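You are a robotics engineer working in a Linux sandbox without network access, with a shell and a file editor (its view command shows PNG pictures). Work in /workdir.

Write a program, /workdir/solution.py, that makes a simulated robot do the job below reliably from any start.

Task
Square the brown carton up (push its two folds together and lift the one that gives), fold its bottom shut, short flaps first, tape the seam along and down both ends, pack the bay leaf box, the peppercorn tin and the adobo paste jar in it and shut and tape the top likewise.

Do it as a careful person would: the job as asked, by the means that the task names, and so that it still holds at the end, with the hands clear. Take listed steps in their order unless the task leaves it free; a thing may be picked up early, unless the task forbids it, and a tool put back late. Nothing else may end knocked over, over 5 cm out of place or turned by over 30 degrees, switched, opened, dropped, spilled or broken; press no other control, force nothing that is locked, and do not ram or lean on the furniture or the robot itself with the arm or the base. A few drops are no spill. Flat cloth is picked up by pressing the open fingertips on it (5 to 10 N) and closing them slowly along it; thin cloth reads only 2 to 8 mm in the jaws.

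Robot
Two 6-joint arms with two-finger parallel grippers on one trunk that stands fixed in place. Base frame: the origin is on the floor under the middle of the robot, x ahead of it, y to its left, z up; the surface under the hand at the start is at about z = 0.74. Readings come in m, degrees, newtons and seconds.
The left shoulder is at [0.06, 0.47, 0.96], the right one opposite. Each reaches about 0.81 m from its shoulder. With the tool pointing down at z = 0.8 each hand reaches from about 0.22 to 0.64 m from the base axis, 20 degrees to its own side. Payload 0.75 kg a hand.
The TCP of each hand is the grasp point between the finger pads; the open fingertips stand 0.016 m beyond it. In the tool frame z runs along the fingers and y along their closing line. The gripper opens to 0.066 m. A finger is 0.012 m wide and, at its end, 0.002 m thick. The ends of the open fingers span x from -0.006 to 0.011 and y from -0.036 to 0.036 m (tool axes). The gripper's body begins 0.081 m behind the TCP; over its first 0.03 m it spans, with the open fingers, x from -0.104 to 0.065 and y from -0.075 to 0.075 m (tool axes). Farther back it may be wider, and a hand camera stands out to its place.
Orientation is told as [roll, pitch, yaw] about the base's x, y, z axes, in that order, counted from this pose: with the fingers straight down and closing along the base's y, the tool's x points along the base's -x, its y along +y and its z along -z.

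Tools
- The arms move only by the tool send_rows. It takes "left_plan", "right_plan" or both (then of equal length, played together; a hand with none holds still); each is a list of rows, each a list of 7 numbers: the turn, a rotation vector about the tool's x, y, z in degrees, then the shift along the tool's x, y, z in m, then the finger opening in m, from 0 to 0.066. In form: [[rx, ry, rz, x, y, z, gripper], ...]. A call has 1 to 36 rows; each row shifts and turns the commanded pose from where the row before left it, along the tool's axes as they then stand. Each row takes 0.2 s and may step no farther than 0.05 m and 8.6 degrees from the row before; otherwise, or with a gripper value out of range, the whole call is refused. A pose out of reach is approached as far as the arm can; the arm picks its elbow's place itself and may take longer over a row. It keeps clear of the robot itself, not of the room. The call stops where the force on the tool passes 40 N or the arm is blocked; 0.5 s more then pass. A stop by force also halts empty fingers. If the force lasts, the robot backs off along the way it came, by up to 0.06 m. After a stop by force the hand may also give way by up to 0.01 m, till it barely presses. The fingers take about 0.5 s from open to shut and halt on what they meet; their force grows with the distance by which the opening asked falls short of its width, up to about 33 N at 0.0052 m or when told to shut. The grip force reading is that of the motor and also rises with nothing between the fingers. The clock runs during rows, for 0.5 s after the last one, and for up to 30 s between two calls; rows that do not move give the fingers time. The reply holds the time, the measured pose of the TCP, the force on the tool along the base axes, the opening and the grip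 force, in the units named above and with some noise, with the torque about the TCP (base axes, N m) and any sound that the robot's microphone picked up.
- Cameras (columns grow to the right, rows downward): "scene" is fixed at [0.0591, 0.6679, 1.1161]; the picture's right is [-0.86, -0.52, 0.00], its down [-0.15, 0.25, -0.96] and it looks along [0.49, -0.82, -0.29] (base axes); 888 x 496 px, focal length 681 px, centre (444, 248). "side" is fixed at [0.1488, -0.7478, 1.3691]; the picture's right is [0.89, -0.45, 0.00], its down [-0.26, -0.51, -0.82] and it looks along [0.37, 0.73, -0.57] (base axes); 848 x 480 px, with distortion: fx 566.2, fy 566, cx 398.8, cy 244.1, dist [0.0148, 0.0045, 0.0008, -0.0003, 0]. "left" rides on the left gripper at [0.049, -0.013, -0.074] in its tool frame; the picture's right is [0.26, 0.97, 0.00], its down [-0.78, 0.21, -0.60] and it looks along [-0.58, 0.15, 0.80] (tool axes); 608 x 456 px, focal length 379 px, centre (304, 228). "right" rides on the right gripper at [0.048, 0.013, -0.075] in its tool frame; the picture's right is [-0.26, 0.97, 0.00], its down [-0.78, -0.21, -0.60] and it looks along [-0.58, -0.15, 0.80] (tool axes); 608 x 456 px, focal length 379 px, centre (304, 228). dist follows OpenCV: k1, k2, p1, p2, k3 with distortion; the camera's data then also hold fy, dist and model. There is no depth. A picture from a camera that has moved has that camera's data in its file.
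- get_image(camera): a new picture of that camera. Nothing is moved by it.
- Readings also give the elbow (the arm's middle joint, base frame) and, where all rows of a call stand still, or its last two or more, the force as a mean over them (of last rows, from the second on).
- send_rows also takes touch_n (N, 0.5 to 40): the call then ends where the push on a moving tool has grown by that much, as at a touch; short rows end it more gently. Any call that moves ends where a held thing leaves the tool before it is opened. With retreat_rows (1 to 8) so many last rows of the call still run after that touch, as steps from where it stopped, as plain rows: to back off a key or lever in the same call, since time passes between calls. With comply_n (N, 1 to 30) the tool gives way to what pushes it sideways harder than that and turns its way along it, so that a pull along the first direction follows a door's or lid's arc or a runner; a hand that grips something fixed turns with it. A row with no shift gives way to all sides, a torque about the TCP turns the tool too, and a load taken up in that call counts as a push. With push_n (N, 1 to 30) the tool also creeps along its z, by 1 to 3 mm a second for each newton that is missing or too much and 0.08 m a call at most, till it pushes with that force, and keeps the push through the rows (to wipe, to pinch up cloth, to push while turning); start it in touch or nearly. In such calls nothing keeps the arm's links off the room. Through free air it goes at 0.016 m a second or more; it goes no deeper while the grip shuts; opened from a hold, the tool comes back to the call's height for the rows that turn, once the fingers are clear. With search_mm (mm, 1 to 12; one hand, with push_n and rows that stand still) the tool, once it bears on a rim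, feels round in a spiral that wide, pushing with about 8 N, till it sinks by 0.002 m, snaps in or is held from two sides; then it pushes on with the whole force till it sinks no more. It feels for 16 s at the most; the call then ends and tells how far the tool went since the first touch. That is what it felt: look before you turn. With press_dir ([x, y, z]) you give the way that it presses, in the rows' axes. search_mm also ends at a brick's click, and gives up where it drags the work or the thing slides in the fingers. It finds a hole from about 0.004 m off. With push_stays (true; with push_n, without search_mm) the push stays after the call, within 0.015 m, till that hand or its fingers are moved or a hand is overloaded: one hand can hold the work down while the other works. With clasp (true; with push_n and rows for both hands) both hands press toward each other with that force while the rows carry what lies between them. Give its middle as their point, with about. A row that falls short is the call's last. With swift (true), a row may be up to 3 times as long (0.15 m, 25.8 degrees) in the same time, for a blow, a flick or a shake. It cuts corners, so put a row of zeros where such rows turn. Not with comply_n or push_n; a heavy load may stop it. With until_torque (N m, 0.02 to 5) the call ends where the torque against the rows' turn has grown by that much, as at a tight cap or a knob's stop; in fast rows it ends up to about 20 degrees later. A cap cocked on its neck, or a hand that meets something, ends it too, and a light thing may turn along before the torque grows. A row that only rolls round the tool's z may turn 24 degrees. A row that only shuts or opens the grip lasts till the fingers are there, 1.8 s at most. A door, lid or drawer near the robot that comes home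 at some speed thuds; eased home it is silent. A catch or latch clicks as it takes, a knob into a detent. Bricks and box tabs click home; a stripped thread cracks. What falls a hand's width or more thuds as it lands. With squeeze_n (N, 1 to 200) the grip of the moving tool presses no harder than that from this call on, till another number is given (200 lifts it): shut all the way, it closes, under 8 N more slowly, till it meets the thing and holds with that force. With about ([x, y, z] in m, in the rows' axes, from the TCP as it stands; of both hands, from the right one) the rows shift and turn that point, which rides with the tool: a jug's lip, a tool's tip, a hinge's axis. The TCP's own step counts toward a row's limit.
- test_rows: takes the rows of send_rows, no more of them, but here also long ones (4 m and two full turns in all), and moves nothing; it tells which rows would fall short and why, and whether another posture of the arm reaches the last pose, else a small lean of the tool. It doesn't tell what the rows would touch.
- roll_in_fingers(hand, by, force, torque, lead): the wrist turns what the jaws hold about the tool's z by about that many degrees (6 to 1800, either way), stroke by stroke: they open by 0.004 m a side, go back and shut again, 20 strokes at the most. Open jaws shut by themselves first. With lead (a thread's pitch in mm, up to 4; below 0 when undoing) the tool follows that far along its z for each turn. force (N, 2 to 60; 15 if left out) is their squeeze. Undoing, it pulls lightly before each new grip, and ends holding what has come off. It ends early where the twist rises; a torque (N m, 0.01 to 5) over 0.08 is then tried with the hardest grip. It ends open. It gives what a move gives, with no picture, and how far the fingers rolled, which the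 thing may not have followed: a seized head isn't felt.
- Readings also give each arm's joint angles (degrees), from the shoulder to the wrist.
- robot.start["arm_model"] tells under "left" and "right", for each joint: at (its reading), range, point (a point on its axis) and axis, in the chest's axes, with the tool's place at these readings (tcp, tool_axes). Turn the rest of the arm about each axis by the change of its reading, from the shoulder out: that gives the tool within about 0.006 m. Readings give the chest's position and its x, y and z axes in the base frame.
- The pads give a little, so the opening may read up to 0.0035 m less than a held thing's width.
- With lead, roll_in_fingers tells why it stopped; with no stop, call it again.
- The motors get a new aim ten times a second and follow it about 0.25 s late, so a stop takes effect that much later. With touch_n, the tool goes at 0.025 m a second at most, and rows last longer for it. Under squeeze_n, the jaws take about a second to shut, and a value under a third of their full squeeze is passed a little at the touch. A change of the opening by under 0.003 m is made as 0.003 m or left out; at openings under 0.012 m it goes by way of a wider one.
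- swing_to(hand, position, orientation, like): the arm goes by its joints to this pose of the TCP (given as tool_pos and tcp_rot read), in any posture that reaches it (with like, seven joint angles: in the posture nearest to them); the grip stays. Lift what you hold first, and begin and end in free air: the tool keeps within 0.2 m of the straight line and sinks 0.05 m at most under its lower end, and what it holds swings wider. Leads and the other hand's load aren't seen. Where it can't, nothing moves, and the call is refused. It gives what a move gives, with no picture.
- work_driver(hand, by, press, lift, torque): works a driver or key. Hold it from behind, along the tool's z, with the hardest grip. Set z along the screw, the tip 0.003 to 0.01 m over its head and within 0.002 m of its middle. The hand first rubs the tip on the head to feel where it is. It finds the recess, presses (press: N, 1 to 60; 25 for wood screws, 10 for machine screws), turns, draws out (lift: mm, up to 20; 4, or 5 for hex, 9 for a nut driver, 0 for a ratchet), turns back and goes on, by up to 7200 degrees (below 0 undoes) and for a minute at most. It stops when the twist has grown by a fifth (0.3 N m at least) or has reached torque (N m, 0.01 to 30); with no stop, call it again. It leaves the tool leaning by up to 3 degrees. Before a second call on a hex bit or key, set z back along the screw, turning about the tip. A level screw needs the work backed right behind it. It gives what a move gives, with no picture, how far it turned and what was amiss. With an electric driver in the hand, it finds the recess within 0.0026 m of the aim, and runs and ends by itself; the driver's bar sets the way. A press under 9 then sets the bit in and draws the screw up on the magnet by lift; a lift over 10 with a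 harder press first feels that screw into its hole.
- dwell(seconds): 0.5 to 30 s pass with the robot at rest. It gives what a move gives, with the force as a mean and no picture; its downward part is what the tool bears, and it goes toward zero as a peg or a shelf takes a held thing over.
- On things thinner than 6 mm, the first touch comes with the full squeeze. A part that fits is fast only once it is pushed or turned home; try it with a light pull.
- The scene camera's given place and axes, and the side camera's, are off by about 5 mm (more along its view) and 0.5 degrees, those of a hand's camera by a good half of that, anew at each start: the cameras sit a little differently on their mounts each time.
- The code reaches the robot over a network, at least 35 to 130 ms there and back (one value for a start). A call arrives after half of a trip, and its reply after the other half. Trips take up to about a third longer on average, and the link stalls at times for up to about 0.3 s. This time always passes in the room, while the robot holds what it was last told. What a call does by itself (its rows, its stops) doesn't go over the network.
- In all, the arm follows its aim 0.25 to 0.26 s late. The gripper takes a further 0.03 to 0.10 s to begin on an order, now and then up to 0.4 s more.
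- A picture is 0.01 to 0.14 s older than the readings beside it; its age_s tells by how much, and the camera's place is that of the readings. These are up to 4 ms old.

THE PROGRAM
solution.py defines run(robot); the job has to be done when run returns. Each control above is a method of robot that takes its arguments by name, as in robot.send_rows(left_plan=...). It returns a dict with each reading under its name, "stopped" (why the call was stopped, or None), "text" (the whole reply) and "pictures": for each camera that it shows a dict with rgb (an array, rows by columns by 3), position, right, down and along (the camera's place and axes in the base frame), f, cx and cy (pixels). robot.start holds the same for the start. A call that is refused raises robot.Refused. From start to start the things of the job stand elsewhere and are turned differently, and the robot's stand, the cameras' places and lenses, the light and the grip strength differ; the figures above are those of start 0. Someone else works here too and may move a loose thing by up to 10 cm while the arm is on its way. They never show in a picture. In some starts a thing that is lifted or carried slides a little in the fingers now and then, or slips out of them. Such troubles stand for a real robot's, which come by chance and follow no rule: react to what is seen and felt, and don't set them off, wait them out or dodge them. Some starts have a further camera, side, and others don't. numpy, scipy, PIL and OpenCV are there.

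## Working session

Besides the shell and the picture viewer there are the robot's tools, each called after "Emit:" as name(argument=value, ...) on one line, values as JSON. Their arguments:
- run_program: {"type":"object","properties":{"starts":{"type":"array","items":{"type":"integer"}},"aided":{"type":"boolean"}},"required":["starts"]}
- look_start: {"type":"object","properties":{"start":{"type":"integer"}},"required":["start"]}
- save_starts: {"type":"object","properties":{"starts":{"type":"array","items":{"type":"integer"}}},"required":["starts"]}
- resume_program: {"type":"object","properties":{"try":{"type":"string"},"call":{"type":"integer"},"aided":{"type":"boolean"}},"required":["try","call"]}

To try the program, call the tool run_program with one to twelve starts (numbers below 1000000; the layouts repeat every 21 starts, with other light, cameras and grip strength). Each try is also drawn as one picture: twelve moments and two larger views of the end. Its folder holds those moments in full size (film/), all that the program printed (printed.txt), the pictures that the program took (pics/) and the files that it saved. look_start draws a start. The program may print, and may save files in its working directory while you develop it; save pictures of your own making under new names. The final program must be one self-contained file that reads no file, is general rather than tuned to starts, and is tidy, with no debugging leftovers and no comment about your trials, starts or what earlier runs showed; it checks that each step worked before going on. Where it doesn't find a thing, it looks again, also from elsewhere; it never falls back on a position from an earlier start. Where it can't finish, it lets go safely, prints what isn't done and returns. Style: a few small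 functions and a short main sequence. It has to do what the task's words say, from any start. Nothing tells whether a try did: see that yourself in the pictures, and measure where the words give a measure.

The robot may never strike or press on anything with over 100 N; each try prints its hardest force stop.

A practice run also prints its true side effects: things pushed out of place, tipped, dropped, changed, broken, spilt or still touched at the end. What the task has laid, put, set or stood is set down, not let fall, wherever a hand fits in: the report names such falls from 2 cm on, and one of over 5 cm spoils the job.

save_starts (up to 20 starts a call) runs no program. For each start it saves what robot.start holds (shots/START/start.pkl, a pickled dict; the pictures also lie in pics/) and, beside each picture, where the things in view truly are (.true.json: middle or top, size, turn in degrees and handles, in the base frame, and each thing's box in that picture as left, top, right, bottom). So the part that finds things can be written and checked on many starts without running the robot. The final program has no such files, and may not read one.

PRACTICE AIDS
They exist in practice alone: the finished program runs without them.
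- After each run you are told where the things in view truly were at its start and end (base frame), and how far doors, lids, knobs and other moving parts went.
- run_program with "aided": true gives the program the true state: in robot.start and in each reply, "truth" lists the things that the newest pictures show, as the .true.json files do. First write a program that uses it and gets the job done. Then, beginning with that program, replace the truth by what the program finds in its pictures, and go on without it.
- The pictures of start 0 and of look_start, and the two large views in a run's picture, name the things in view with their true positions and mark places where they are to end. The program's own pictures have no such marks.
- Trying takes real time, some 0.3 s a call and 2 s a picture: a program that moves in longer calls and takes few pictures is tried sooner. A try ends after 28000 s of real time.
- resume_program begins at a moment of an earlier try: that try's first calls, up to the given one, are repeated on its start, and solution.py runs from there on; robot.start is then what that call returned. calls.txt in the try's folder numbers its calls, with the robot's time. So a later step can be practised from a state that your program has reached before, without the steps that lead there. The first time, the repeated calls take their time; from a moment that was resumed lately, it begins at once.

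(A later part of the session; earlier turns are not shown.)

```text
truly, parts that move: brown carton left bottom flap turns from 90 (shut) to 0 (open) degrees: 0 at the start, 0 to 0.2 on the way, 0.2 at the end; brown carton front bottom flap turns from 90 (shut) to 0 (open) degrees: 0 at the start, 0 to 0.1 on the way, 0.1 at the end; brown carton left wall turns from 90 (shut) to 0 (open) degrees: 2 at the start, 2 to 135 on the way, 65.1 at the end; brown carton back bottom flap turns from 90 (shut) to 0 (open) degrees: 0 at the start, -0.3 to 0 on the way, -0.2 at the end; brown carton left top flap turns from 90 (shut) to 0 (open) degrees: 0 at the start, 0 to 0.1 on the way, 0.1 at the end; brown carton back wall turns from 90 (shut) to 0 (open) degrees: 178 at the start, 45 to 178 on the way, 114.9 at the end; brown carton right bottom flap turns from 90 (shut) to 0 (open) degrees: -0 at the start, -0 to 0.2 on the way, 0.1 at the end; brown carton front top flap turns from 90 (shut) to 0 (open) degrees: 0 at the start, -5.4 to 0 on the way, -0.5 at the end

start 46: the program ran to its end; ended at 402 s after 225 calls; force stops 0; side effects: parcel tray was pushed out of place; picture: runs/067_start46/film.png
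truly, at the start (base frame, m): brown carton middle [0.532, -0.163, 0.742], turned -94.0 degrees; bay leaf box middle [0.541, 0.068, 0.762], turned -149.0 degrees; brown carton inside top [0.487, -0.16, 0.818], turned -94.0 degrees; peppercorn tin middle [0.505, 0.14, 0.764], turned -153.0 degrees; adobo paste jar middle [0.468, 0.211, 0.764], turned -153.0 degrees; brown carton front bottom flap middle [0.443, -0.157, 0.742], turned to 0.0 degrees (shut 90.0, open 0.0); brown carton left bottom flap middle [0.449, -0.123, 0.748], turned to 0.0 degrees (shut 90.0, open 0.0); brown carton back bottom flap middle [0.433, -0.307, 0.751], turned to 0.0 degrees (shut 90.0, open 0.0); pink tray middle [0.505, 0.14, 0.747], turned -153.0 degrees; brown carton right bottom flap middle [0.435, -0.342, 0.744], turned to -0.0 degrees (shut 90.0, open 0.0); brown carton left wall middle [0.534, -0.128, 0.748], turned to 2.0 degrees (shut 90.0, open 0.0); brown carton back wall middle [0.522, -0.313, 0.751], turned to 178.0 degrees (shut 90.0, open 0.0); brown carton right wall middle [0.52, -0.348, 0.744], turned to 2.0 degrees (shut 90.0, open 0.0); brown carton left top flap middle [0.619, -0.134, 0.748], turned to 0.0 degrees (shut 90.0, open 0.0); brown carton front top flap middle [0.62, -0.169, 0.742], turned to 0.0 degrees (shut 90.0, open 0.0); brown carton back top flap middle [0.611, -0.319, 0.751], turned to 0.0 degrees (shut 90.0, open 0.0)
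truly, at the end (base frame, m): brown carton middle [0.439, -0.006, 0.742], turned -132.0 degrees; bay leaf box middle [0.582, 0.131, 0.762], turned -132.0 degrees; brown carton inside top [0.406, 0.024, 0.818], turned -132.0 degrees; peppercorn tin middle [0.527, 0.189, 0.764], turned -136.0 degrees; adobo paste jar middle [0.471, 0.247, 0.764], turned -136.0 degrees; brown carton back top flap middle [0.454, -0.122, 0.875], turned to 0.3 degrees (shut 90.0, open 0.0); brown carton back wall middle [0.388, -0.062, 0.875], turned to 120.5 degrees (shut 90.0, open 0.0); brown carton back bottom flap middle [0.322, -0.003, 0.874], turned to 0.5 degrees (shut 90.0, open 0.0); brown carton right top flap middle [0.402, -0.174, 0.807], turned to 0.1 degrees (shut 90.0, open 0.0); brown carton left bottom flap middle [0.425, 0.106, 0.809], turned to -0.0 degrees (shut 90.0, open 0.0); brown carton right wall middle [0.339, -0.117, 0.807], turned to 59.5 degrees (shut 90.0, open 0.0); brown carton left wall middle [0.488, 0.049, 0.809], turned to 59.5 degrees (shut 90.0, open 0.0); brown carton right bottom flap middle [0.276, -0.06, 0.807], turned to 0.0 degrees (shut 90.0, open 0.0); brown carton left top flap middle [0.551, -0.008, 0.809], turned to 0.2 degrees (shut 90.0, open 0.0); brown carton front bottom flap middle [0.373, 0.054, 0.742], turned to 1.0 degrees (shut 90.0, open 0.0)
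truly, parts that move: brown carton front bottom flap turns from 90 (shut) to 0 (open) degrees: 0 at the start, 0 to 1.3 on the way, 1 at the end; brown carton left bottom flap turns from 90 (shut) to 0 (open) degrees: 0 at the start, 0 to 0.2 on the way, -0 at the end; brown carton back bottom flap turns from 90 (shut) to 0 (open) degrees: 0 at the start, 0 to 0.5 on the way, 0.5 at the end; brown carton right bottom flap turns from 90 (shut) to 0 (open) degrees: -0 at the start, -0 to -0 on the way, 0 at the end; brown carton left wall turns from 90 (shut) to 0 (open) degrees: 2 at the start, 2 to 135 on the way, 59.5 at the end; brown carton back wall turns from 90 (shut) to 0 (open) degrees: 178 at the start, 45 to 178 on the way, 120.5 at the end; brown carton right wall turns from 90 (shut) to 0 (open) degrees: 2 at the start, 2 to 135 on the way, 59.5 at the end; brown carton left top flap turns from 90 (shut) to 0 (open) degrees: 0 at the start, 0 to 1.5 on the way, 0.2 at the end

start 48: the program ran to its end; ended at 389 s after 273 calls; force stops 1, the hardest at 40 N; side effects: parcel back is still touched; picture: runs/067_start48/film.png
truly, at the start (base frame, m): brown carton middle [0.397, -0.098, 0.742], turned -81.0 degrees; bay leaf box middle [0.381, 0.252, 0.762], turned 76.0 degrees; brown carton inside top [0.353, -0.105, 0.818], turned -81.0 degrees; peppercorn tin middle [0.457, 0.227, 0.764], turned 72.0 degrees; adobo paste jar middle [0.533, 0.201, 0.764], turned 72.0 degrees; brown carton left bottom flap middle [0.308, -0.077, 0.748], turned to 0.0 degrees (shut 90.0, open 0.0); brown carton front bottom flap middle [0.31, -0.112, 0.742], turned to 0.0 degrees (shut 90.0, open 0.0); brown carton left wall middle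 [0.392, -0.063, 0.748], turned to 2.0 degrees (shut 90.0, open 0.0); pink tray middle [0.457, 0.227, 0.747], turned 72.0 degrees; brown carton back bottom flap middle [0.334, -0.26, 0.751], turned to 0.0 degrees (shut 90.0, open 0.0); brown carton left top flap middle [0.476, -0.049, 0.748], turned to 0.0 degrees (shut 90.0, open 0.0); brown carton front top flap middle [0.485, -0.083, 0.742], turned to 0.0 degrees (shut 90.0, open 0.0); brown carton back wall middle [0.422, -0.245, 0.751], turned to 178.0 degrees (shut 90.0, open 0.0); brown carton back top flap middle [0.509, -0.231, 0.751], turned to 0.0 degrees (shut 90.0, open 0.0)
truly, at the end (base frame, m): brown carton middle [0.392, -0.104, 0.742], turned -88.0 degrees; bay leaf box middle [0.381, 0.252, 0.762], turned 76.0 degrees; brown carton inside top [0.348, -0.105, 0.818], turned -88.0 degrees; peppercorn tin middle [0.457, 0.227, 0.764], turned 72.0 degrees; adobo paste jar middle [0.533, 0.201, 0.764], turned 72.0 degrees; brown carton back wall middle [0.398, -0.253, 0.751], turned to 178.0 degrees (shut 90.0, open 0.0); brown carton back bottom flap middle [0.309, -0.257, 0.751], turned to 0.0 degrees (shut 90.0, open 0.0); brown carton back top flap middle [0.487, -0.25, 0.751], turned to 0.0 degrees (shut 90.0, open 0.0); brown carton left wall middle [0.391, -0.069, 0.748], turned to 2.0 degrees (shut 90.0, open 0.0); brown carton front bottom flap middle [0.304, -0.107, 0.742], turned to 0.1 degrees (shut 90.0, open 0.0); brown carton front top flap middle [0.481, -0.1, 0.742], turned to 0.0 degrees (shut 90.0, open 0.0); brown carton left bottom flap middle [0.306, -0.072, 0.748], turned to 0.0 degrees (shut 90.0, open 0.0); brown carton left top flap middle [0.476, -0.065, 0.748], turned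 to 0.0 degrees (shut 90.0, open 0.0); leaflet middle [0.68, -0.208, 0.873], turned -92.0 degrees; pink tray middle [0.457, 0.227, 0.747], turned 72.0 degrees
truly, parts that move: brown carton left bottom flap turns from 90 (shut) to 0 (open) degrees: 0 at the start, 0 to 0 on the way, 0 at the end; brown carton front bottom flap turns from 90 (shut) to 0 (open) degrees: 0 at the start, 0 to 0.1 on the way, 0.1 at the end; brown carton left wall turns from 90 (shut) to 0 (open) degrees: 2 at the start, 2 to 2 on the way, 2 at the end; brown carton back bottom flap turns from 90 (shut) to 0 (open) degrees: 0 at the start, 0 to 0 on the way, 0 at the end; brown carton left top flap turns from 90 (shut) to 0 (open) degrees: 0 at the start, 0 to 0 on the way, 0 at the end; brown carton front top flap turns from 90 (shut) to 0 (open) degrees: 0 at the start, 0 to 0 on the way, 0 at the end; brown carton back wall turns from 90 (shut) to 0 (open) degrees: 178 at the start, 178 to 178 on the way, 178 at the end; brown carton back top flap turns from 90 (shut) to 0 (open) degrees: 0 at the start, 0 to 0 on the way, 0 at the end

start 50: the program ran to its end; ended at 418 s after 254 calls; force stops 1, the hardest at 40 N; side effects: parcel tray was pushed out of place; picture: runs/067_start50/film.png
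truly, at the start (base frame, m): brown carton middle [0.445, -0.145, 0.742], turned -90.0 degrees; bay leaf box middle [0.371, 0.211, 0.762], turned 16.0 degrees; brown carton inside top [0.4, -0.145, 0.818], turned -90.0 degrees; peppercorn tin middle [0.387, 0.133, 0.764], turned 12.0 degrees; adobo paste jar middle [0.403, 0.055, 0.764], turned 12.0 degrees; brown carton front bottom flap middle [0.356, -0.145, 0.742], turned to 0.0 degrees (shut 90.0, open 0.0); brown carton back bottom flap middle [0.356, -0.295, 0.751], turned to 0.0 degrees (shut 90.0, open 0.0); brown carton left bottom flap middle [0.36, -0.11, 0.748], turned to 0.0 degrees (shut 90.0, open 0.0); brown carton back wall middle [0.445, -0.295, 0.751], turned to 178.0 degrees (shut 90.0, open 0.0); brown carton left wall middle [0.445, -0.11, 0.748], turned to 2.0 degrees (shut 90.0, open 0.0); brown carton right bottom flap middle [0.36, -0.33, 0.744], turned to -0.0 degrees (shut 90.0, open 0.0); brown carton right wall middle [0.445, -0.33, 0.744], turned to 2.0 degrees (shut 90.0, open 0.0); brown carton front top flap middle [0.534, -0.145, 0.742], turned to 0.0 degrees (shut 90.0, open 0.0); brown carton left top flap middle [0.53, -0.11, 0.748], turned to 0.0 degrees (shut 90.0, open 0.0); brown carton back top flap middle [0.534, -0.295, 0.751], turned to 0.0 degrees (shut 90.0, open 0.0); brown carton right top flap middle [0.53, -0.33, 0.744], turned to -0.0 degrees (shut 90.0, open 0.0)
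truly, at the end (base frame, m): brown carton middle [0.381, -0.185, 0.75], turned -78.0 degrees; bay leaf box middle [0.399, 0.313, 0.762], turned 10.0 degrees; brown carton inside top [0.338, -0.196, 0.827], turned -78.0 degrees; peppercorn tin middle [0.408, 0.233, 0.764], turned 6.0 degrees; adobo paste jar middle [0.416, 0.154, 0.764], turned 6.0 degrees; brown carton left wall middle [0.373, -0.151, 0.758], turned to 2.0 degrees (shut 90.0, open 0.0); brown carton left top flap middle [0.456, -0.133, 0.758], turned to 0.2 degrees (shut 90.0, open 0.0); brown carton left bottom flap middle [0.29, -0.168, 0.758], turned to 0.3 degrees (shut 90.0, open 0.0); brown carton front top flap middle [0.467, -0.166, 0.75], turned to -0.2 degrees (shut 90.0, open 0.0); brown carton front bottom flap middle [0.294, -0.203, 0.75], turned to -0.1 degrees (shut 90.0, open 0.0); brown carton right wall middle [0.42, -0.366, 0.747], turned to 2.0 degrees (shut 90.0, open 0.0); brown carton back wall middle [0.412, -0.331, 0.754], turned to 178.0 degrees (shut 90.0, open 0.0); brown carton right top flap middle [0.503, -0.348, 0.746], turned to -0.3 degrees (shut 90.0, open 0.0); brown carton right bottom flap middle [0.337, -0.383, 0.746], turned to -0.4 degrees (shut 90.0, open 0.0); brown carton back top flap middle [0.499, -0.313, 0.754], turned to 0.8 degrees (shut 90.0, open 0.0); brown carton back bottom flap middle [0.325, -0.35, 0.754], turned to 0.8 degrees (shut 90.0, open 0.0)
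truly, parts that move: brown carton front bottom flap turns from 90 (shut) to 0 (open) degrees: 0 at the start, -0.1 to 0.1 on the way, -0.1 at the end; brown carton back bottom flap turns from 90 (shut) to 0 (open) degrees: 0 at the start, 0 to 0.8 on the way, 0.8 at the end; brown carton left bottom flap turns from 90 (shut) to 0 (open) degrees: 0 at the start, 0 to 0.4 on the way, 0.3 at the end; brown carton back wall turns from 90 (shut) to 0 (open) degrees: 178 at the start, 178 to 178 on the way, 178 at the end; brown carton left wall turns from 90 (shut) to 0 (open) degrees: 2 at the start, 2 to 2 on the way, 2 at the end; brown carton right bottom flap turns from 90 (shut) to 0 (open) degrees: -0 at the start, -0.4 to 0.1 on the way, -0.4 at the end; brown carton right wall turns from 90 (shut) to 0 (open) degrees: 2 at the start, 2 to 2 on the way, 2 at the end; brown carton front top flap turns from 90 (shut) to 0 (open) degrees: 0 at the start, -0.2 to 0.1 on the way, -0.2 at the end

start 52: the program ran to its end; ended at 326 s after 192 calls; force stops 0; side effects: none; picture: runs/067_start52/film.png
truly, at the start (base frame, m): brown carton middle [0.423, -0.038, 0.742], turned -91.0 degrees; bay leaf box middle [0.579, 0.196, 0.762], turned -166.0 degrees; brown carton inside top [0.379, -0.037, 0.818], turned -91.0 degrees; peppercorn tin middle [0.565, 0.274, 0.764], turned -170.0 degrees; adobo paste jar middle [0.55, 0.353, 0.764], turned -170.0 degrees; pink tray middle [0.565, 0.274, 0.747], turned -170.0 degrees; brown carton left bottom flap middle [0.339, -0.001, 0.748], turned to 0.0 degrees (shut 90.0, open 0.0); brown carton front bottom flap middle [0.335, -0.037, 0.742], turned to 0.0 degrees (shut 90.0, open 0.0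); brown carton back bottom flap middle [0.332, -0.186, 0.751], turned to 0.0 degrees (shut 90.0, open 0.0); brown carton left wall middle [0.424, -0.003, 0.748], turned to 2.0 degrees (shut 90.0, open 0.0); brown carton right bottom flap middle [0.335, -0.222, 0.744], turned to -0.0 degrees (shut 90.0, open 0.0); brown carton back wall middle [0.421, -0.188, 0.751], turned to 178.0 degrees (shut 90.0, open 0.0); brown carton right wall middle [0.42, -0.223, 0.744], turned to 2.0 degrees (shut 90.0, open 0.0); brown carton left top flap middle [0.509, -0.004, 0.748], turned to 0.0 degrees (shut 90.0, open 0.0); brown carton front top flap middle [0.512, -0.04, 0.742], turned to 0.0 degrees (shut 90.0, open 0.0); brown carton back top flap middle [0.51, -0.189, 0.751], turned to 0.0 degrees (shut 90.0, open 0.0)
truly, at the end (base frame, m): brown carton middle [0.434, -0.067, 0.757], turned -98.0 degrees; bay leaf box middle [0.579, 0.196, 0.762], turned -166.0 degrees; brown carton inside top [0.392, -0.05, 0.833], turned -98.0 degrees; peppercorn tin middle [0.565, 0.274, 0.764], turned -170.0 degrees; adobo paste jar middle [0.55, 0.353, 0.764], turned -170.0 degrees; brown carton left wall middle [0.439, -0.031, 0.759], turned to 2.1 degrees (shut 90.0, open 0.0); brown carton left top flap middle [0.523, -0.043, 0.759], turned to 0.2 degrees (shut 90.0, open 0.0); brown carton left bottom flap middle [0.355, -0.02, 0.759], turned to 0.2 degrees (shut 90.0, open 0.0); brown carton right wall middle [0.41, -0.248, 0.786], turned to 2.1 degrees (shut 90.0, open 0.0); brown carton back wall middle [0.415, -0.213, 0.787], turned to 177.9 degrees (shut 90.0, open 0.0); brown carton front top flap middle [0.522, -0.079, 0.757], turned to 0.0 degrees (shut 90.0, open 0.0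); brown carton front bottom flap middle [0.346, -0.055, 0.757], turned to 0.0 degrees (shut 90.0, open 0.0); brown carton right top flap middle [0.494, -0.259, 0.785], turned to -0.0 degrees (shut 90.0, open 0.0); brown carton right bottom flap middle [0.326, -0.237, 0.785], turned to -0.0 degrees (shut 90.0, open 0.0); brown carton back top flap middle [0.503, -0.224, 0.787], turned to 0.4 degrees (shut 90.0, open 0.0); brown carton back bottom flap middle [0.327, -0.201, 0.787], turned to 0.4 degrees (shut 90.0, open 0.0)
truly, parts that move: brown carton left bottom flap turns from 90 (shut) to 0 (open) degrees: 0 at the start, 0 to 0.3 on the way, 0.2 at the end; brown carton front bottom flap turns from 90 (shut) to 0 (open) degrees: 0 at the start, 0 to 0.1 on the way, 0 at the end; brown carton back bottom flap turns from 90 (shut) to 0 (open) degrees: 0 at the start, 0 to 0.5 on the way, 0.4 at the end; brown carton left wall turns from 90 (shut) to 0 (open) degrees: 2 at the start, 2 to 2.1 on the way, 2.1 at the end; brown carton right bottom flap turns from 90 (shut) to 0 (open) degrees: -0 at the start, -0.1 to -0 on the way, -0 at the end; brown carton back wall turns from 90 (shut) to 0 (open) degrees: 178 at the start, 177.9 to 178 on the way, 177.9 at the end; brown carton right wall turns from 90 (shut) to 0 (open) degrees: 2 at the start, 2 to 2.1 on the way, 2.1 at the end; brown carton left top flap turns from 90 (shut) to 0 (open) degrees: 0 at the start, 0 to 0.4 on the way, 0.2 at the end

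start 53: the program ran to its end; ended at 313 s after 198 calls; force stops 0; side effects: none; picture: runs/067_start53/film.png
truly, at the start (base frame, m): brown carton middle [0.478, -0.206, 0.742], turned -101.0 degrees; bay leaf box middle [0.469, 0.128, 0.762], turned 79.0 degrees; brown carton inside top [0.434, -0.197, 0.818], turned -101.0 degrees; peppercorn tin middle [0.546, 0.107, 0.764], turned 75.0 degrees; adobo paste jar middle [0.623, 0.086, 0.764], turned 75.0 degrees; brown carton left bottom flap middle [0.402, -0.155, 0.748], turned to 0.0 degrees (shut 90.0, open 0.0); brown carton front bottom flap middle [0.391, -0.188, 0.742], turned to 0.0 degrees (shut 90.0, open 0.0); brown carton left wall middle [0.485, -0.171, 0.748], turned to 2.0 degrees (shut 90.0, open 0.0); brown carton back bottom flap middle [0.361, -0.335, 0.751], turned to 0.0 degrees (shut 90.0, open 0.0); brown carton right bottom flap middle [0.358, -0.37, 0.744], turned to -0.0 degrees (shut 90.0, open 0.0); brown carton back wall middle [0.448, -0.353, 0.751], turned to 178.0 degrees (shut 90.0, open 0.0); brown carton left top flap middle [0.568, -0.188, 0.748], turned to 0.0 degrees (shut 90.0, open 0.0); brown carton front top flap middle [0.565, -0.223, 0.742], turned to 0.0 degrees (shut 90.0, open 0.0); brown carton back top flap middle [0.535, -0.37, 0.751], turned to 0.0 degrees (shut 90.0, open 0.0)
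truly, at the end (base frame, m): brown carton middle [0.397, -0.101, 0.745], turned -81.0 degrees; bay leaf box middle [0.469, 0.128, 0.762], turned 79.0 degrees; brown carton inside top [0.353, -0.108, 0.822], turned -81.0 degrees; peppercorn tin middle [0.546, 0.107, 0.764], turned 75.0 degrees; adobo paste jar middle [0.623, 0.086, 0.764], turned 75.0 degrees; brown carton left wall middle [0.391, -0.066, 0.752], turned to 2.0 degrees (shut 90.0, open 0.0); brown carton left bottom flap middle [0.307, -0.08, 0.751], turned to 0.3 degrees (shut 90.0, open 0.0); brown carton left top flap middle [0.475, -0.052, 0.751], turned to 0.4 degrees (shut 90.0, open 0.0); brown carton front bottom flap middle [0.309, -0.115, 0.745], turned to 0.0 degrees (shut 90.0, open 0.0); brown carton front top flap middle [0.485, -0.086, 0.745], turned to 0.0 degrees (shut 90.0, open 0.0); brown carton back wall middle [0.421, -0.249, 0.754], turned to 178.0 degrees (shut 90.0, open 0.0); brown carton right bottom flap middle [0.343, -0.297, 0.748], turned to -0.6 degrees (shut 90.0, open 0.0); brown carton back bottom flap middle [0.333, -0.263, 0.754], turned to 0.9 degrees (shut 90.0, open 0.0); brown carton back top flap middle [0.509, -0.234, 0.754], turned to 0.9 degrees (shut 90.0, open 0.0); pink tray middle [0.546, 0.107, 0.747], turned 75.0 degrees; leaflet middle [0.769, -0.306, 0.873], turned -84.0 degrees
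truly, parts that move: brown carton left bottom flap turns from 90 (shut) to 0 (open) degrees: 0 at the start, 0 to 0.4 on the way, 0.3 at the end; brown carton front bottom flap turns from 90 (shut) to 0 (open) degrees: 0 at the start, 0 to 0.1 on the way, 0 at the end; brown carton left wall turns from 90 (shut) to 0 (open) degrees: 2 at the start, 2 to 2.1 on the way, 2 at the end; brown carton back bottom flap turns from 90 (shut) to 0 (open) degrees: 0 at the start, 0 to 0.9 on the way, 0.9 at the end; brown carton right bottom flap turns from 90 (shut) to 0 (open) degrees: -0 at the start, -0.6 to 0.1 on the way, -0.6 at the end; brown carton back wall turns from 90 (shut) to 0 (open) degrees: 178 at the start, 177.9 to 178 on the way, 178 at the end; brown carton left top flap turns from 90 (shut) to 0 (open) degrees: 0 at the start, 0 to 0.4 on the way, 0.4 at the end; brown carton front top flap turns from 90 (shut) to 0 (open) degrees: 0 at the start, 0 to 0.1 on the way, 0 at the end

start 56: the program ran to its end; ended at 346 s after 228 calls; force stops 2, the hardest at 44 N; side effects: parcel back is still touched; parcel left is still touched; parcel right is still touched; picture: runs/067_start56/film.png
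truly, at the start (base frame, m): brown carton middle [0.414, -0.201, 0.742], turned -69.0 degrees; bay leaf box middle [0.304, 0.048, 0.762], turned 105.0 degrees; brown carton inside top [0.372, -0.217, 0.818], turned -69.0 degrees; peppercorn tin middle [0.382, 0.063, 0.764], turned 101.0 degrees; adobo paste jar middle [0.461, 0.078, 0.764], turned 101.0 degrees; pink tray middle [0.382, 0.063, 0.747], turned 101.0 degrees; brown carton left bottom flap middle [0.322, -0.199, 0.748], turned to 0.0 degrees (shut 90.0, open 0.0); brown carton front bottom flap middle [0.331, -0.233, 0.742], turned to 0.0 degrees (shut 90.0, open 0.0); brown carton left wall middle [0.401, -0.168, 0.748], turned to 2.0 degrees (shut 90.0, open 0.0); brown carton back bottom flap middle [0.385, -0.373, 0.751], turned to 0.0 degrees (shut 90.0, open 0.0); brown carton back wall middle [0.468, -0.341, 0.751], turned to 178.0 degrees (shut 90.0, open 0.0); brown carton right bottom flap middle [0.401, -0.404, 0.744], turned to -0.0 degrees (shut 90.0, open 0.0); brown carton left top flap middle [0.481, -0.137, 0.748], turned to 0.0 degrees (shut 90.0, open 0.0); brown carton front top flap middle [0.497, -0.169, 0.742], turned to 0.0 degrees (shut 90.0, open 0.0); brown carton right wall middle [0.48, -0.374, 0.744], turned to 2.0 degrees (shut 90.0, open 0.0); brown carton back top flap middle [0.551, -0.309, 0.751], turned to 0.0 degrees (shut 90.0, open 0.0)
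truly, at the end (base frame, m): brown carton middle [0.372, -0.188, 0.808], turned -88.0 degrees; bay leaf box middle [0.304, 0.048, 0.762], turned 105.0 degrees; brown carton inside top [0.326, -0.143, 0.869], turned -88.0 degrees; peppercorn tin middle [0.382, 0.063, 0.764], turned 101.0 degrees; adobo paste jar middle [0.461, 0.078, 0.764], turned 101.0 degrees; brown carton right wall middle [0.377, -0.333, 0.923], turned to 2.0 degrees (shut 90.0, open 0.0); brown carton back wall middle [0.376, -0.301, 0.907], turned to 178.0 degrees (shut 90.0, open 0.0); brown carton left wall middle [0.371, -0.156, 0.792], turned to 2.0 degrees (shut 90.0, open 0.0); brown carton right top flap middle [0.462, -0.33, 0.923], turned to -0.0 degrees (shut 90.0, open 0.0); brown carton right bottom flap middle [0.293, -0.336, 0.923], turned to -0.0 degrees (shut 90.0, open 0.0); brown carton back top flap middle [0.465, -0.298, 0.907], turned to 0.0 degrees (shut 90.0, open 0.0); brown carton back bottom flap middle [0.287, -0.305, 0.907], turned to 0.0 degrees (shut 90.0, open 0.0); brown carton left bottom flap middle [0.286, -0.159, 0.792], turned to 0.0 degrees (shut 90.0, open 0.0); brown carton left top flap middle [0.456, -0.153, 0.792], turned to 0.0 degrees (shut 90.0, open 0.0); brown carton front bottom flap middle [0.283, -0.191, 0.808], turned to 0.1 degrees (shut 90.0, open 0.0); brown carton front top flap middle [0.461, -0.185, 0.808], turned to 0.0 degrees (shut 90.0, open 0.0)
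truly, parts that move: brown carton left bottom flap turns from 90 (shut) to 0 (open) degrees: 0 at the start, 0 to 0 on the way, 0 at the end; brown carton front bottom flap turns from 90 (shut) to 0 (open) degrees: 0 at the start, 0 to 0.1 on the way, 0.1 at the end; brown carton left wall turns from 90 (shut) to 0 (open) degrees: 2 at the start, 2 to 2 on the way, 2 at the end; brown carton back bottom flap turns from 90 (shut) to 0 (open) degrees: 0 at the start, 0 to 0 on the way, 0 at the end; brown carton back wall turns from 90 (shut) to 0 (open) degrees: 178 at the start, 178 to 178 on the way, 178 at the end; brown carton right bottom flap turns from 90 (shut) to 0 (open) degrees: -0 at the start, -0 to -0 on the way, -0 at the end; brown carton left top flap turns from 90 (shut) to 0 (open) degrees: 0 at the start, 0 to 0 on the way, 0 at the end; brown carton front top flap turns from 90 (shut) to 0 (open) degrees: 0 at the start, 0 to 0 on the way, 0 at the end

start 58: the program ran to its end; ended at 205 s after 125 calls; force stops 3, the hardest at 40 N; side effects: none; picture: runs/067_start58/film.png
truly, at the start (base frame, m): brown carton middle [0.332, -0.168, 0.742], turned -100.0 degrees; bay leaf box middle [0.492, 0.083, 0.762], turned -115.0 degrees; brown carton inside top [0.288, -0.16, 0.818], turned -100.0 degrees; peppercorn tin middle [0.422, 0.122, 0.764], turned -119.0 degrees; adobo paste jar middle [0.352, 0.161, 0.764], turned -119.0 degrees; leaflet middle [0.622, -0.264, 0.873], turned -80.0 degrees; brown carton back top flap middle [0.393, -0.331, 0.751], turned to 0.0 degrees (shut 90.0, open 0.0); brown carton front top flap middle [0.419, -0.184, 0.742], turned to 0.0 degrees (shut 90.0, open 0.0); brown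 carton left top flap middle [0.421, -0.148, 0.748], turned to 0.0 degrees (shut 90.0, open 0.0); brown carton back wall middle [0.305, -0.316, 0.751], turned to 178.0 degrees (shut 90.0, open 0.0); brown carton left wall middle [0.338, -0.133, 0.748], turned to 2.0 degrees (shut 90.0, open 0.0); brown carton back bottom flap middle [0.218, -0.3, 0.751], turned to 0.0 degrees (shut 90.0, open 0.0); brown carton front bottom flap middle [0.244, -0.152, 0.742], turned to 0.0 degrees (shut 90.0, open 0.0); brown carton left bottom flap middle [0.254, -0.118, 0.748], turned to 0.0 degrees (shut 90.0, open 0.0); pink tray middle [0.422, 0.122, 0.747], turned -119.0 degrees; red tape gun middle [0.331, -0.597, 0.769], turned 9.0 degrees
truly, at the end (base frame, m): brown carton middle [0.379, -0.122, 0.744], turned -96.0 degrees; bay leaf box middle [0.492, 0.083, 0.762], turned -115.0 degrees; brown carton inside top [0.337, -0.117, 0.822], turned -96.0 degrees; peppercorn tin middle [0.422, 0.122, 0.764], turned -119.0 degrees; adobo paste jar middle [0.352, 0.161, 0.764], turned -119.0 degrees; brown carton left wall middle [0.383, -0.087, 0.751], turned to 2.0 degrees (shut 90.0, open 0.0); brown carton left bottom flap middle [0.299, -0.078, 0.753], turned to -0.7 degrees (shut 90.0, open 0.0); brown carton left top flap middle [0.467, -0.097, 0.749], turned to -0.7 degrees (shut 90.0, open 0.0); pink tray middle [0.422, 0.122, 0.747], turned -119.0 degrees; brown carton front bottom flap middle [0.291, -0.113, 0.747], turned to 0.5 degrees (shut 90.0, open 0.0); brown carton front top flap middle [0.467, -0.132, 0.743], turned to 1.0 degrees (shut 90.0, open 0.0); brown carton back wall middle [0.363, -0.271, 0.754], turned to 178.0 degrees (shut 90.0, open 0.0); brown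 carton back top flap middle [0.451, -0.281, 0.752], turned to -0.3 degrees (shut 90.0, open 0.0); brown carton back bottom flap middle [0.275, -0.262, 0.756], turned to 0.5 degrees (shut 90.0, open 0.0); leaflet middle [0.635, -0.264, 0.873], turned -83.0 degrees; red tape gun middle [0.331, -0.597, 0.769], turned 9.0 degrees
truly, parts that move: brown carton back top flap turns from 90 (shut) to 0 (open) degrees: 0 at the start, -0.3 to 0 on the way, -0.3 at the end; brown carton front top flap turns from 90 (shut) to 0 (open) degrees: 0 at the start, 0 to 1.3 on the way, 1 at the end; brown carton left top flap turns from 90 (shut) to 0 (open) degrees: 0 at the start, -0.9 to 0 on the way, -0.7 at the end; brown carton back wall turns from 90 (shut) to 0 (open) degrees: 178 at the start, 177.8 to 178 on the way, 178 at the end; brown carton left wall turns from 90 (shut) to 0 (open) degrees: 2 at the start, 2 to 2.2 on the way, 2 at the end; brown carton back bottom flap turns from 90 (shut) to 0 (open) degrees: 0 at the start, 0 to 0.5 on the way, 0.5 at the end; brown carton front bottom flap turns from 90 (shut) to 0 (open) degrees: 0 at the start, 0 to 0.5 on the way, 0.5 at the end; brown carton left bottom flap turns from 90 (shut) to 0 (open) degrees: 0 at the start, -0.7 to 0 on the way, -0.7 at the end

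start 59: the program ran to its end; ended at 179 s after 114 calls; force stops 4, the hardest at 40 N; side effects: parcel back is still touched; picture: runs/067_start59/film.png
truly, at the start (base frame, m): brown carton middle [0.327, -0.218, 0.742], turned -91.0 degrees; bay leaf box middle [0.367, 0.028, 0.762], turned -171.0 degrees; brown carton inside top [0.283, -0.217, 0.818], turned -91.0 degrees; peppercorn tin middle [0.36, 0.108, 0.764], turned -175.0 degrees; adobo paste jar middle [0.353, 0.187, 0.764], turned -175.0 degrees; pink tray middle [0.36, 0.108, 0.747], turned -175.0 degrees; brown carton left wall middle [0.328, -0.183, 0.748], turned to 2.0 degrees (shut 90.0, open 0.0); brown carton left top flap middle [0.413, -0.185, 0.748], turned to 0.0 degrees (shut 90.0, open 0.0); brown carton front top flap middle [0.416, -0.22, 0.742], turned to 0.0 degrees (shut 90.0, open 0.0); brown carton back wall middle [0.324, -0.368, 0.751], turned to 178.0 degrees (shut 90.0, open 0.0); brown carton left bottom flap middle [0.243, -0.181, 0.748], turned to 0.0 degrees (shut 90.0, open 0.0); brown carton front bottom flap middle [0.238, -0.216, 0.742], turned to 0.0 degrees (shut 90.0, open 0.0); brown carton back top flap middle [0.413, -0.37, 0.751], turned to 0.0 degrees (shut 90.0, open 0.0); brown carton back bottom flap middle [0.235, -0.366, 0.751], turned to 0.0 degrees (shut 90.0, open 0.0); brown carton right wall middle [0.323, -0.403, 0.744], turned to 2.0 degrees (shut 90.0, open 0.0); brown carton right top flap middle [0.408, -0.405, 0.744], turned to -0.0 degrees (shut 90.0, open 0.0)
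truly, at the end (base frame, m): brown carton middle [0.33, -0.217, 0.742], turned -92.0 degrees; bay leaf box middle [0.367, 0.028, 0.762], turned -171.0 degrees; brown carton inside top [0.285, -0.215, 0.818], turned -92.0 degrees; peppercorn tin middle [0.36, 0.108, 0.764], turned -175.0 degrees; adobo paste jar middle [0.353, 0.187, 0.764], turned -175.0 degrees; brown carton back wall middle [0.326, -0.367, 0.751], turned to 178.0 degrees (shut 90.0, open 0.0); brown carton right wall middle [0.325, -0.402, 0.744], turned to 2.0 degrees (shut 90.0, open 0.0); brown carton back bottom flap middle [0.237, -0.364, 0.751], turned to 0.0 degrees (shut 90.0, open 0.0); brown carton left wall middle [0.331, -0.182, 0.748], turned to 2.0 degrees (shut 90.0, open 0.0); brown carton back top flap middle [0.414, -0.369, 0.751], turned to 0.0 degrees (shut 90.0, open 0.0); brown carton front bottom flap middle [0.241, -0.214, 0.742], turned to 0.0 degrees (shut 90.0, open 0.0); brown carton front top flap middle [0.418, -0.219, 0.742], turned to 0.1 degrees (shut 90.0, open 0.0); brown carton right bottom flap middle [0.24, -0.399, 0.744], turned to -0.0 degrees (shut 90.0, open 0.0); brown carton right top flap middle [0.409, -0.404, 0.744], turned to -0.0 degrees (shut 90.0, open 0.0); brown carton left bottom flap middle [0.246, -0.179, 0.748], turned to 0.0 degrees (shut 90.0, open 0.0); brown carton left top flap middle [0.416, -0.184, 0.748], turned to 0.0 degrees (shut 90.0, open 0.0)
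truly, parts that move: brown carton left wall turns from 90 (shut) to 0 (open) degrees: 2 at the start, 2 to 2 on the way, 2 at the end; brown carton left top flap turns from 90 (shut) to 0 (open) degrees: 0 at the start, 0 to 0 on the way, 0 at the end; brown carton front top flap turns from 90 (shut) to 0 (open) degrees: 0 at the start, 0 to 0.1 on the way, 0.1 at the end; brown carton back wall turns from 90 (shut) to 0 (open) degrees: 178 at the start, 178 to 178 on the way, 178 at the end; brown carton left bottom flap turns from 90 (shut) to 0 (open) degrees: 0 at the start, 0 to 0 on the way, 0 at the end; brown carton front bottom flap turns from 90 (shut) to 0 (open) degrees: 0 at the start, 0 to 0 on the way, 0 at the end; brown carton back top flap turns from 90 (shut) to 0 (open) degrees: 0 at the start, 0 to 0 on the way, 0 at the end; brown carton back bottom flap turns from 90 (shut) to 0 (open) degrees: 0 at the start, 0 to 0 on the way, 0 at the end

start 61: the program ran to its end; ended at 787 s after 475 calls; force stops 0; side effects: none; picture: runs/067_start61/film.png
truly, at the start (base frame, m): brown carton middle [0.44, -0.232, 0.742], turned -81.0 degrees; bay leaf box middle [0.67, 0.122, 0.762], turned -72.0 degrees; brown carton inside top [0.396, -0.239, 0.818], turned -81.0 degrees; peppercorn tin middle [0.593, 0.102, 0.764], turned -76.0 degrees; adobo paste jar middle [0.515, 0.083, 0.764], turned -76.0 degrees; brown carton left bottom flap middle [0.35, -0.211, 0.748], turned to 0.0 degrees (shut 90.0, open 0.0); brown carton front bottom flap middle [0.352, -0.246, 0.742], turned to 0.0 degrees (shut 90.0, open 0.0); brown carton left wall middle [0.434, -0.197, 0.748], turned to 2.0 degrees (shut 90.0, open 0.0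); brown carton back bottom flap middle [0.377, -0.394, 0.751], turned to 0.0 degrees (shut 90.0, open 0.0); brown carton left top flap middle [0.518, -0.183, 0.748], turned to 0.0 degrees (shut 90.0, open 0.0); brown carton back wall middle [0.464, -0.38, 0.751], turned to 178.0 degrees (shut 90.0, open 0.0); brown carton front top flap middle [0.527, -0.217, 0.742], turned to 0.0 degrees (shut 90.0, open 0.0); brown carton back top flap middle [0.552, -0.365, 0.751], turned to 0.0 degrees (shut 90.0, open 0.0)
truly, at the end (base frame, m): brown carton middle [0.553, -0.355, 0.883], turned -117.0 degrees; bay leaf box middle [0.675, 0.132, 0.762], turned -76.0 degrees; brown carton inside top [0.593, -0.375, 0.806], turned -117.0 degrees; peppercorn tin middle [0.597, 0.119, 0.764], turned -80.0 degrees; adobo paste jar middle [0.518, 0.105, 0.764], turned -80.0 degrees; brown carton front bottom flap middle [0.632, -0.395, 0.882], turned to 1.5 degrees (shut 90.0, open 0.0); brown carton right wall middle [0.489, -0.481, 0.813], turned to 66.2 degrees (shut 90.0, open 0.0); brown carton right bottom flap middle [0.565, -0.52, 0.813], turned to 0.0 degrees (shut 90.0, open 0.0); brown carton front top flap middle [0.474, -0.315, 0.882], turned to 1.2 degrees (shut 90.0, open 0.0); brown carton right top flap middle [0.413, -0.444, 0.813], turned to -0.9 degrees (shut 90.0, open 0.0); red tape gun middle [0.502, -0.632, 0.769], turned 7.0 degrees
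truly, parts that move: brown carton left bottom flap turns from 90 (shut) to 0 (open) degrees: 0 at the start, 0 to 0.3 on the way, 0.3 at the end; brown carton front bottom flap turns from 90 (shut) to 0 (open) degrees: 0 at the start, 0 to 1.6 on the way, 1.5 at the end; brown carton left wall turns from 90 (shut) to 0 (open) degrees: 2 at the start, 2 to 135 on the way, 88.7 at the end; brown carton back bottom flap turns from 90 (shut) to 0 (open) degrees: 0 at the start, 0 to 0.6 on the way, 0.3 at the end; brown carton left top flap turns from 90 (shut) to 0 (open) degrees: 0 at the start, 0 to 0.7 on the way, 0.1 at the end; brown carton back wall turns from 90 (shut) to 0 (open) degrees: 178 at the start, 45 to 178 on the way, 91.3 at the end; brown carton front top flap turns from 90 (shut) to 0 (open) degrees: 0 at the start, 0 to 5.3 on the way, 1.2 at the end; brown carton back top flap turns from 90 (shut) to 0 (open) degrees: 0 at the start, 0 to 0.5 on the way, 0.5 at the end
```

```bash
cd /workdir; cat lg; for s in 42 43; do echo == $s; grep -v "^      saw \(tape\|tray\|bay\|pepp\|adobo\)" runs/067_start$s/log.txt | cut -c1-210 | sed -n '1,48p'; done
```

```text
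#!/bin/sh
cd /workdir; d=$(ls -d runs/*${1:-start}* | tail -1); echo $d; sed -e 's/ o0//g' $d/log.txt | cut -c1-${2:-190}
== 42
    misfits [3.  6.4 2.  3.8 8.  4.2 2.9 2.3 9.5 2.7] {'left': array([-0.024,  0.005, -0.004,  0.066,  0.006,  0.005, -0.002,  0.001,  0.004, -0.003,  0.01 ,  0.   ]), 'right': array([-0.022, -0.005,  0.003,  0
    front 0.290 back 0.630 (0.630)
      found tray 0.33
CHECKPOINT survey 46
    site [ 0.4  -0.11] -95 cost 0.0 {}
    site [ 0.406 -0.185] -98 cost 0.0 {}
    site [ 0.41 -0.18] -98 cost 0.0 {}
    site [ 0.406 -0.185] -98 cost 0.0 {}
    site [ 0.41 -0.18] -98 cost 0.0 {}
    site [ 0.41 -0.18] -98 cost 0.0 {}
    site [ 0.513 -0.638] 24 cost 1.0 {}
    site [ 0.516 -0.574] 24 cost 0.3 {}
[56] shut t=105 l:e-1/2/-3 F4/-0/2 o66 r:e-1/1/-2 F3/-0/5 o22 w 2.0 b 0/-0/0/0 t 0/-0/0/0 483/-139/742 -95/0 | 517/-535/769 24/0 in hand -50/16/-1 
[58] lifted t=110 l:e-1/2/-3 F4/-1/1 o66 r:e-0/2/0 F2/-0/-10 o22 w 2.0 b 0/-0/0/0 t 0/-0/0/0 483/-139/742 -95/0 | 556/-517/928 25/39 in hand -48/15/33 
[65] laid t=119 l:e-1/2/-3 F2/-0/2 o66 r:e-3/-1/-0 F0/0/9 o22 w 2.0 b 0/-0/0/0 t 0/-0/0/0 483/-139/742 -95/0 | 513/-639/769 25/0 in hand -51/16/-1 
CHECKPOINT plan 67
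      saw flat carton [ 0.473 -0.214] -94.6 err [-3  0] 0.4  share 0.76 views 2
[77] pressed t=136 l:e-1/2/-3 F1/-0/1 o66 r:e0/-1/5 F-9/-6/31 o66 w 2.0 b 0/-0/0/0 t 0/-0/0/0 483/-139/742 -95/0
[79] slid t=140 l:e-1/2/-3 F1/0/-0 o66 r:e10/-8/6 F12/2/17 o65 w 2.0 b 0/-0/0/0 t 0/-0/0/0 412/-116/742 -101/0
      saw flat carton [ 0.394 -0.19 ] -100.6 err [-4  0] 0.4  share 0.72 views 2
[88] pressed t=152 l:e-1/2/-2 F1/0/0 o66 r:e0/-0/5 F-8/-8/37 o66 w 2.0 b 0/-0/0/0 t 0/-0/0/0 412/-116/742 -101/0
    call 89 stopped in row 5 (right hand): the force on the tool passed its limit at 40 N (the readings are from after the stop); the commanded pose is now the measured one
TROUBLE stopped in row 5 (right hand): the force on the tool passed its limit at 40 N (the readings are from after the stop); the commanded pose is now the measured one @ ['square_up', 'place_flat', 'slide', 'm
      saw carton [ 0.407 -0.119] -101.9 err [-36  83] -23.1 old  w 2.0 | lyi/-95/87.0/-2/-0/-0/-2 0.95 83.9k | lyi/-101/86.9/-2/0/0/-2 0.94 83.9k
      saw flat carton [ 0.393 -0.19 ] -100.5 err [-4 -1] 0.5  share 0.78 views 2
[104] pressed t=174 l:e1/-2/-2 F-5/3/-2 o66 r:e1/2/5 F-8/-7/32 o66 w 2.0 b 0/-0/0/0 t 0/-0/0/0 412/-116/742 -101/0
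[105] slid t=175 l:e1/-2/-3 F-4/3/-1 o66 r:e2/-1/5 F-12/-13/31 o66 w 2.0 b 0/-0/0/0 t 0/-0/0/0 411/-113/742 -100/0
      saw flat carton [ 0.395 -0.187] -98.9 err [-4 -1] 0.1  share 0.78 views 2
[118] in t=194 l:e-2/-1/3 F-1/18/7 o0 r:e0/6/0 F-10/-13/1 o66 w 2.0 b 0/-0/0/0 t 0/-0/0/0 412/-105/742 -99/0
[119] arc t=198 l:e1/0/3 F-4/13/9 o0 r:e0/-7/-2 F-3/-12/-6 o66 w 2.0 b 0/-0/0/0 t 0/-0/0/0 414/-103/762 -99/11
[120] arc t=202 l:e12/9/3 F3/5/7 o0 r:e1/-0/5 F-8/-9/10 o66 w 79.8 b 0/-0/0/0 t 0/-0/0/0 417/-97/742 -100/0
[121] press t=203 l:e12/9/3 F4/4/8 o0 r:e1/1/5 F-7/-7/25 o66 w 80.1 b 0/-0/0/0 t 0/-0/0/0 417/-97/742 -100/0
[124] over t=216 l:e-3/3/0 F6/-2/-2 o0 r:e9/-1/16 F-6/-9/20 o66 w 135.0 b 0/-0/0/0 t 0/-0/0/0 420/-103/742 -99/0
[126] free t=222 l:e-4/3/1 F4/-2/-2 o0 r:e-0/-1/-1 F0/0/-6 o66 w 90.9 b 0/-0/0/0 t 0/-0/0/0 413/-109/742 -99/0
      saw carton [ 0.41  -0.109] -99.9 err [-4 -2] -0.9   w 90.9 | lyi/-99/-1.3/-1/2/1/-9 0.87 109.9k | lyi/-99/-1.3/-1/2/1/0 0.87 109.9k | lyi/-99/-1.3/-1/2/1/0 0.88 109.9k
CHECKPOINT square 130
[135] beside t=236 l:e0/0/-1 F2/-0/2 o0 r:e-1/-0/1 F3/0/3 o54 w 90.9 b 0/-0/0/0 t 0/-0/0/0 413/-109/742 -99/0
[137] clasp t=239 l:e2/-1/1 F-2/13/4 o0 r:e0/-1/-1 F-7/-9/2 o54 w 89.3 b 0/-0/0/0 t 0/-0/0/0 416/-110/742 -100/0
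[138] turned t=245 l:e-32/-22/1 F-11/11/2 o0 r:e-8/15/-1 F-9/1/4 o54 w 73.7 b 0/-0/0/0 t -0/-0/1/0 412/-62/742 -103/0
[139] down t=247 l:e-31/-24/6 F1/-0/5 o0 r:e-7/14/-1 F-6/0/4 o54 w 69.6 b 0/-0/0/0 t -0/-0/1/0 412/-62/742 -103/0
[142] free t=251 l:e-1/0/-1 F13/-9/-4 o0 r:e-3/-1/-2 F3/-1/-6 o54 w 70.5 b 0/-0/0/0 t 0/-0/1/0 441/-25/742 -100/0
      saw carton [ 0.44  -0.024] -100.4 err [ 3 25] -0.7   w 70.5 | inv/-98/-0.4/-0/13/-0/-8 0.43 39.4k | lyi/-100/18.5/8/-0/2/0 0.83 60.7k
      saw carton [ 0.438 -0.025] -100.6 err [ 1 25] -0.9   w 70.5 | inv/-98/-1.2/-0/0/0/-9 0.13 63.2k | lyi/-100/20.2/-1/31/1/0 0.86 92.9k
TROUBLE the carton did not turn over @ ['<lambda>', 'turn_over']
      saw carton [ 0.438 -0.026] -100.5 err [ 1 24] -0.8   w 70.5 | lyi/-101/19.6/-1/1/1/0 0.88 113.8k
    MOVED bay leaf box [0.592, 0.153, 0.762] [0.606, 0.182, 0.762] -111.0 -103.0 0 calls 155 156
    MOVED adobo paste jar [0.446, 0.219, 0.764] [0.453, 0.229, 0.764] -115.0 -106.0 0 calls 155 156
    MOVED pink tray [0.519, 0.186, 0.747] [0.53, 0.207, 0.747] -115.0 -106.0 0 calls 155 156
== 43
    misfits [ 7.5  2.8  1.5  2.   2.6  3.3  3.1 10.2  7.5  2.8] {'left': array([ 0.018,  0.005, -0.006,  0.004,  0.073,  0.046, -0.002,  0.002,  0.004,  0.002, -0.007,  0.   ]), 'right': array([ 0.029, -0.001, 
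    front 0.290 back 0.628 (0.628)
      found tray 0.29
CHECKPOINT survey 46
    site [ 0.396 -0.136] -95 cost 0.4 {}
    site [ 0.406 -0.185] -98 cost 0.0 {}
    site [ 0.41 -0.18] -98 cost 0.0 {}
    site [ 0.406 -0.185] -98 cost 0.0 {}
    site [ 0.41 -0.18] -98 cost 0.0 {}
    site [ 0.41  -0.195] -98 cost 0.1 {}
    site [ 0.489 -0.656] 2 cost 0.1 {}
    site [ 0.489 -0.645] 2 cost 0.0 {}
CHECKPOINT plan 46
      saw flat carton [ 0.475 -0.274] -92.8 err [0 7] 2.2  share 0.77 views 2
[56] pressed t=123 l:e-1/0/-2 F5/-0/2 o66 r:e1/-2/4 F-12/-5/34 o66 w 2.0 b 0/-0/0/0 t 0/-0/0/0 482/-207/742 -95/0
[58] slid t=128 l:e-1/0/-2 F4/-0/1 o66 r:e12/-11/5 F10/-3/18 o65 w 2.0 b 0/-0/0/0 t 0/-0/0/0 408/-144/742 -101/0
      saw flat carton [ 0.39  -0.212] -98.7 err [-3  5] 2.3  share 0.83 views 2
[71] in t=147 l:e-1/-4/0 F9/8/2 o0 r:e4/3/3 F-6/-13/4 o66 w 2.0 b 0/-0/0/0 t 0/-0/0/0 407/-139/742 -100/0
[72] arc t=151 l:e-1/-3/1 F-3/12/5 o0 r:e3/-11/0 F-1/-12/-6 o66 w 2.0 b 0/-0/0/0 t 0/-0/0/0 408/-137/762 -100/10
    MOVED adobo paste jar [0.506, 0.196, 0.764] [0.511, 0.235, 0.764] -167.0 -159.0 0 calls 72 73
    MOVED pink tray [0.523, 0.117, 0.747] [0.54, 0.161, 0.747] -167.0 -159.0 0 calls 45 73
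[73] arc t=155 l:e46/42/1 F7/17/5 o0 J6/-1/0/1/0/0 r:e24/-53/-1 F-12/-33/10 o66 J-7/-1/1/-4/1/-2 w 2.2 b 0/-0/0/0 t 0/-0/0/0 453/-85/782 -103/22
TROUBLE the walls did not rise with the fingers @ ['square_up', 'square']
    MOVED peppercorn tin [0.54, 0.161, 0.764] [0.562, 0.204, 0.764] -159.0 -153.0 0 calls 73 74
    MOVED adobo paste jar [0.511, 0.235, 0.764] [0.527, 0.275, 0.764] -159.0 -153.0 0 calls 73 74
    MOVED pink tray [0.54, 0.161, 0.747] [0.563, 0.204, 0.747] -159.0 -153.0 0 calls 73 74
      saw carton [ 0.449 -0.087] -101.3 err [14 80] 1.3   w 2.0 | lyi/-99/83.8/0/0/21/0 0.84 85.4k | lyi/-99/90.1/2/-0/-0/3 0.86 86.4k | lyi/-99/90.3/2/-1/-0/3 0.85 86.3k
      saw carton [ 0.447 -0.09 ] -100.9 err [12 77] 1.7   w 2.0 | lyi/-99/90.9/0/-0/1/1 0.85 81.8k | lyi/-99/90.9/0/-1/1/0 0.84 81.8k | lyi/-99/90.9/0/-0/1/1 0.84 81.8k
      saw flat carton [ 0.433 -0.162] -100.7 err [-2  5] 2.3  share 0.82 views 2
[92] pressed t=186 l:e0/1/-1 F4/-7/2 o66 r:e1/-1/4 F-3/-2/30 o66 w 2.0 b 0/0/0/0 t 0/0/0/0 452/-94/742 -103/0
[94] slid t=190 l:e0/1/-1 F3/-7/1 o66 r:e3/5/4 F9/9/16 o65 w 2.0 b 0/0/0/0 t 0/0/0/0 401/-139/742 -98/0
      saw flat carton [ 0.386 -0.209] -96.1 err [-4  4] 1.9  share 0.75 views 2
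[107] in t=208 l:e-2/-6/2 F3/11/2 o0 r:e-0/3/-1 F-6/-14/5 o66 w 2.0 b 0/0/0/0 t 0/0/0/0 402/-136/742 -98/0
[108] arc t=212 l:e-2/-5/2 F-0/8/6 o0 r:e1/-11/-2 F-2/-12/-5 o66 w 2.0 b 0/0/0/0 t 0/0/0/0 403/-133/762 -97/11
    call 109 stopped in row 18 (right hand): the arm was blocked (hand on something outside); the commanded pose is now the measured one
TROUBLE stopped in row 18 (right hand): the arm was blocked (hand on something outside); the commanded pose is now the measured one @ ['square_up', 'square', 'move']
      saw carton [ 0.442 -0.091] -97.6 err [ 9 79] 1.6   w 2.0 | lyi/-96/17.5/-1/0/7/0 0.06 48.0k | lyi/-96/91.0/1/-1/-1/1 0.83 86.4k | lyi/-96/90.9/1/-1/-1/1 0.82 86.4k
      saw carton [ 0.441 -0.092] -97.6 err [ 8 79] 1.6   w 2.0 | lyi/-96/90.4/1/-0/-1/1 0.90 86.4k | lyi/-96/90.3/1/-0/-1/1 0.90 86.4k | lyi/-96/90.3/1/0/1/1 0.89 86.4k
      saw flat carton [ 0.43  -0.165] -97.2 err [-2  5] 1.8  share 0.80 views 2
[126] pressed t=239 l:e2/-2/-3 F-6/6/-3 o66 r:e3/2/4 F-8/-7/32 o66 w 2.0 b 0/-0/0/0 t 0/-0/0/0 444/-96/742 -99/0
[128] slid t=242 l:e2/-2/-4 F-5/4/-2 o66 r:e7/7/5 F9/10/16 o65 w 2.0 b 0/-0/0/0 t 0/-0/0/0 398/-142/742 -98/0
      saw flat carton [ 0.386 -0.211] -95.5 err [-4  5] 1.5  share 0.83 views 2
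[139] in t=259 l:e-1/-5/2 F0/17/2 o0 r:e-0/4/-1 F-6/-17/4 o66 w 2.0 b 0/-0/0/0 t 0/-0/0/0 400/-137/742 -97/0
[140] arc t=263 l:e-0/-4/2 F-3/14/6 o0 r:e4/-10/-2 F-2/-15/-6 o66 w 2.0 b 0/-0/0/0 t 0/-0/0/0 402/-135/762 -96/11
    call 141 stopped in row 18 (right hand): the arm was blocked (hand on something outside); the commanded pose is now the measured one
TROUBLE stopped in row 18 (right hand): the arm was blocked (hand on something outside); the commanded pose is now the measured one @ ['square_up', 'square', 'move']
      saw carton [ 0.436 -0.097] -97.5 err [ 9 79] 1.7   w 2.0 | lyi/-95/90.7/1/-1/-0/2 0.87 86.4k | lyi/-95/90.7/1/-1/-0/2 0.87 86.4k | lyi/-95/90.7/1/-1/-0/2 0.87 86.4k
      saw carton [ 0.435 -0.098] -97.6 err [ 8 78] 1.6   w 2.0 | lyi/-95/90.4/1/-0/-1/1 0.89 87.2k | lyi/-95/90.4/1/-0/-1/1 0.89 87.2k | lyi/-95/90.4/1/-0/-1/1 0.88 87.1k
```

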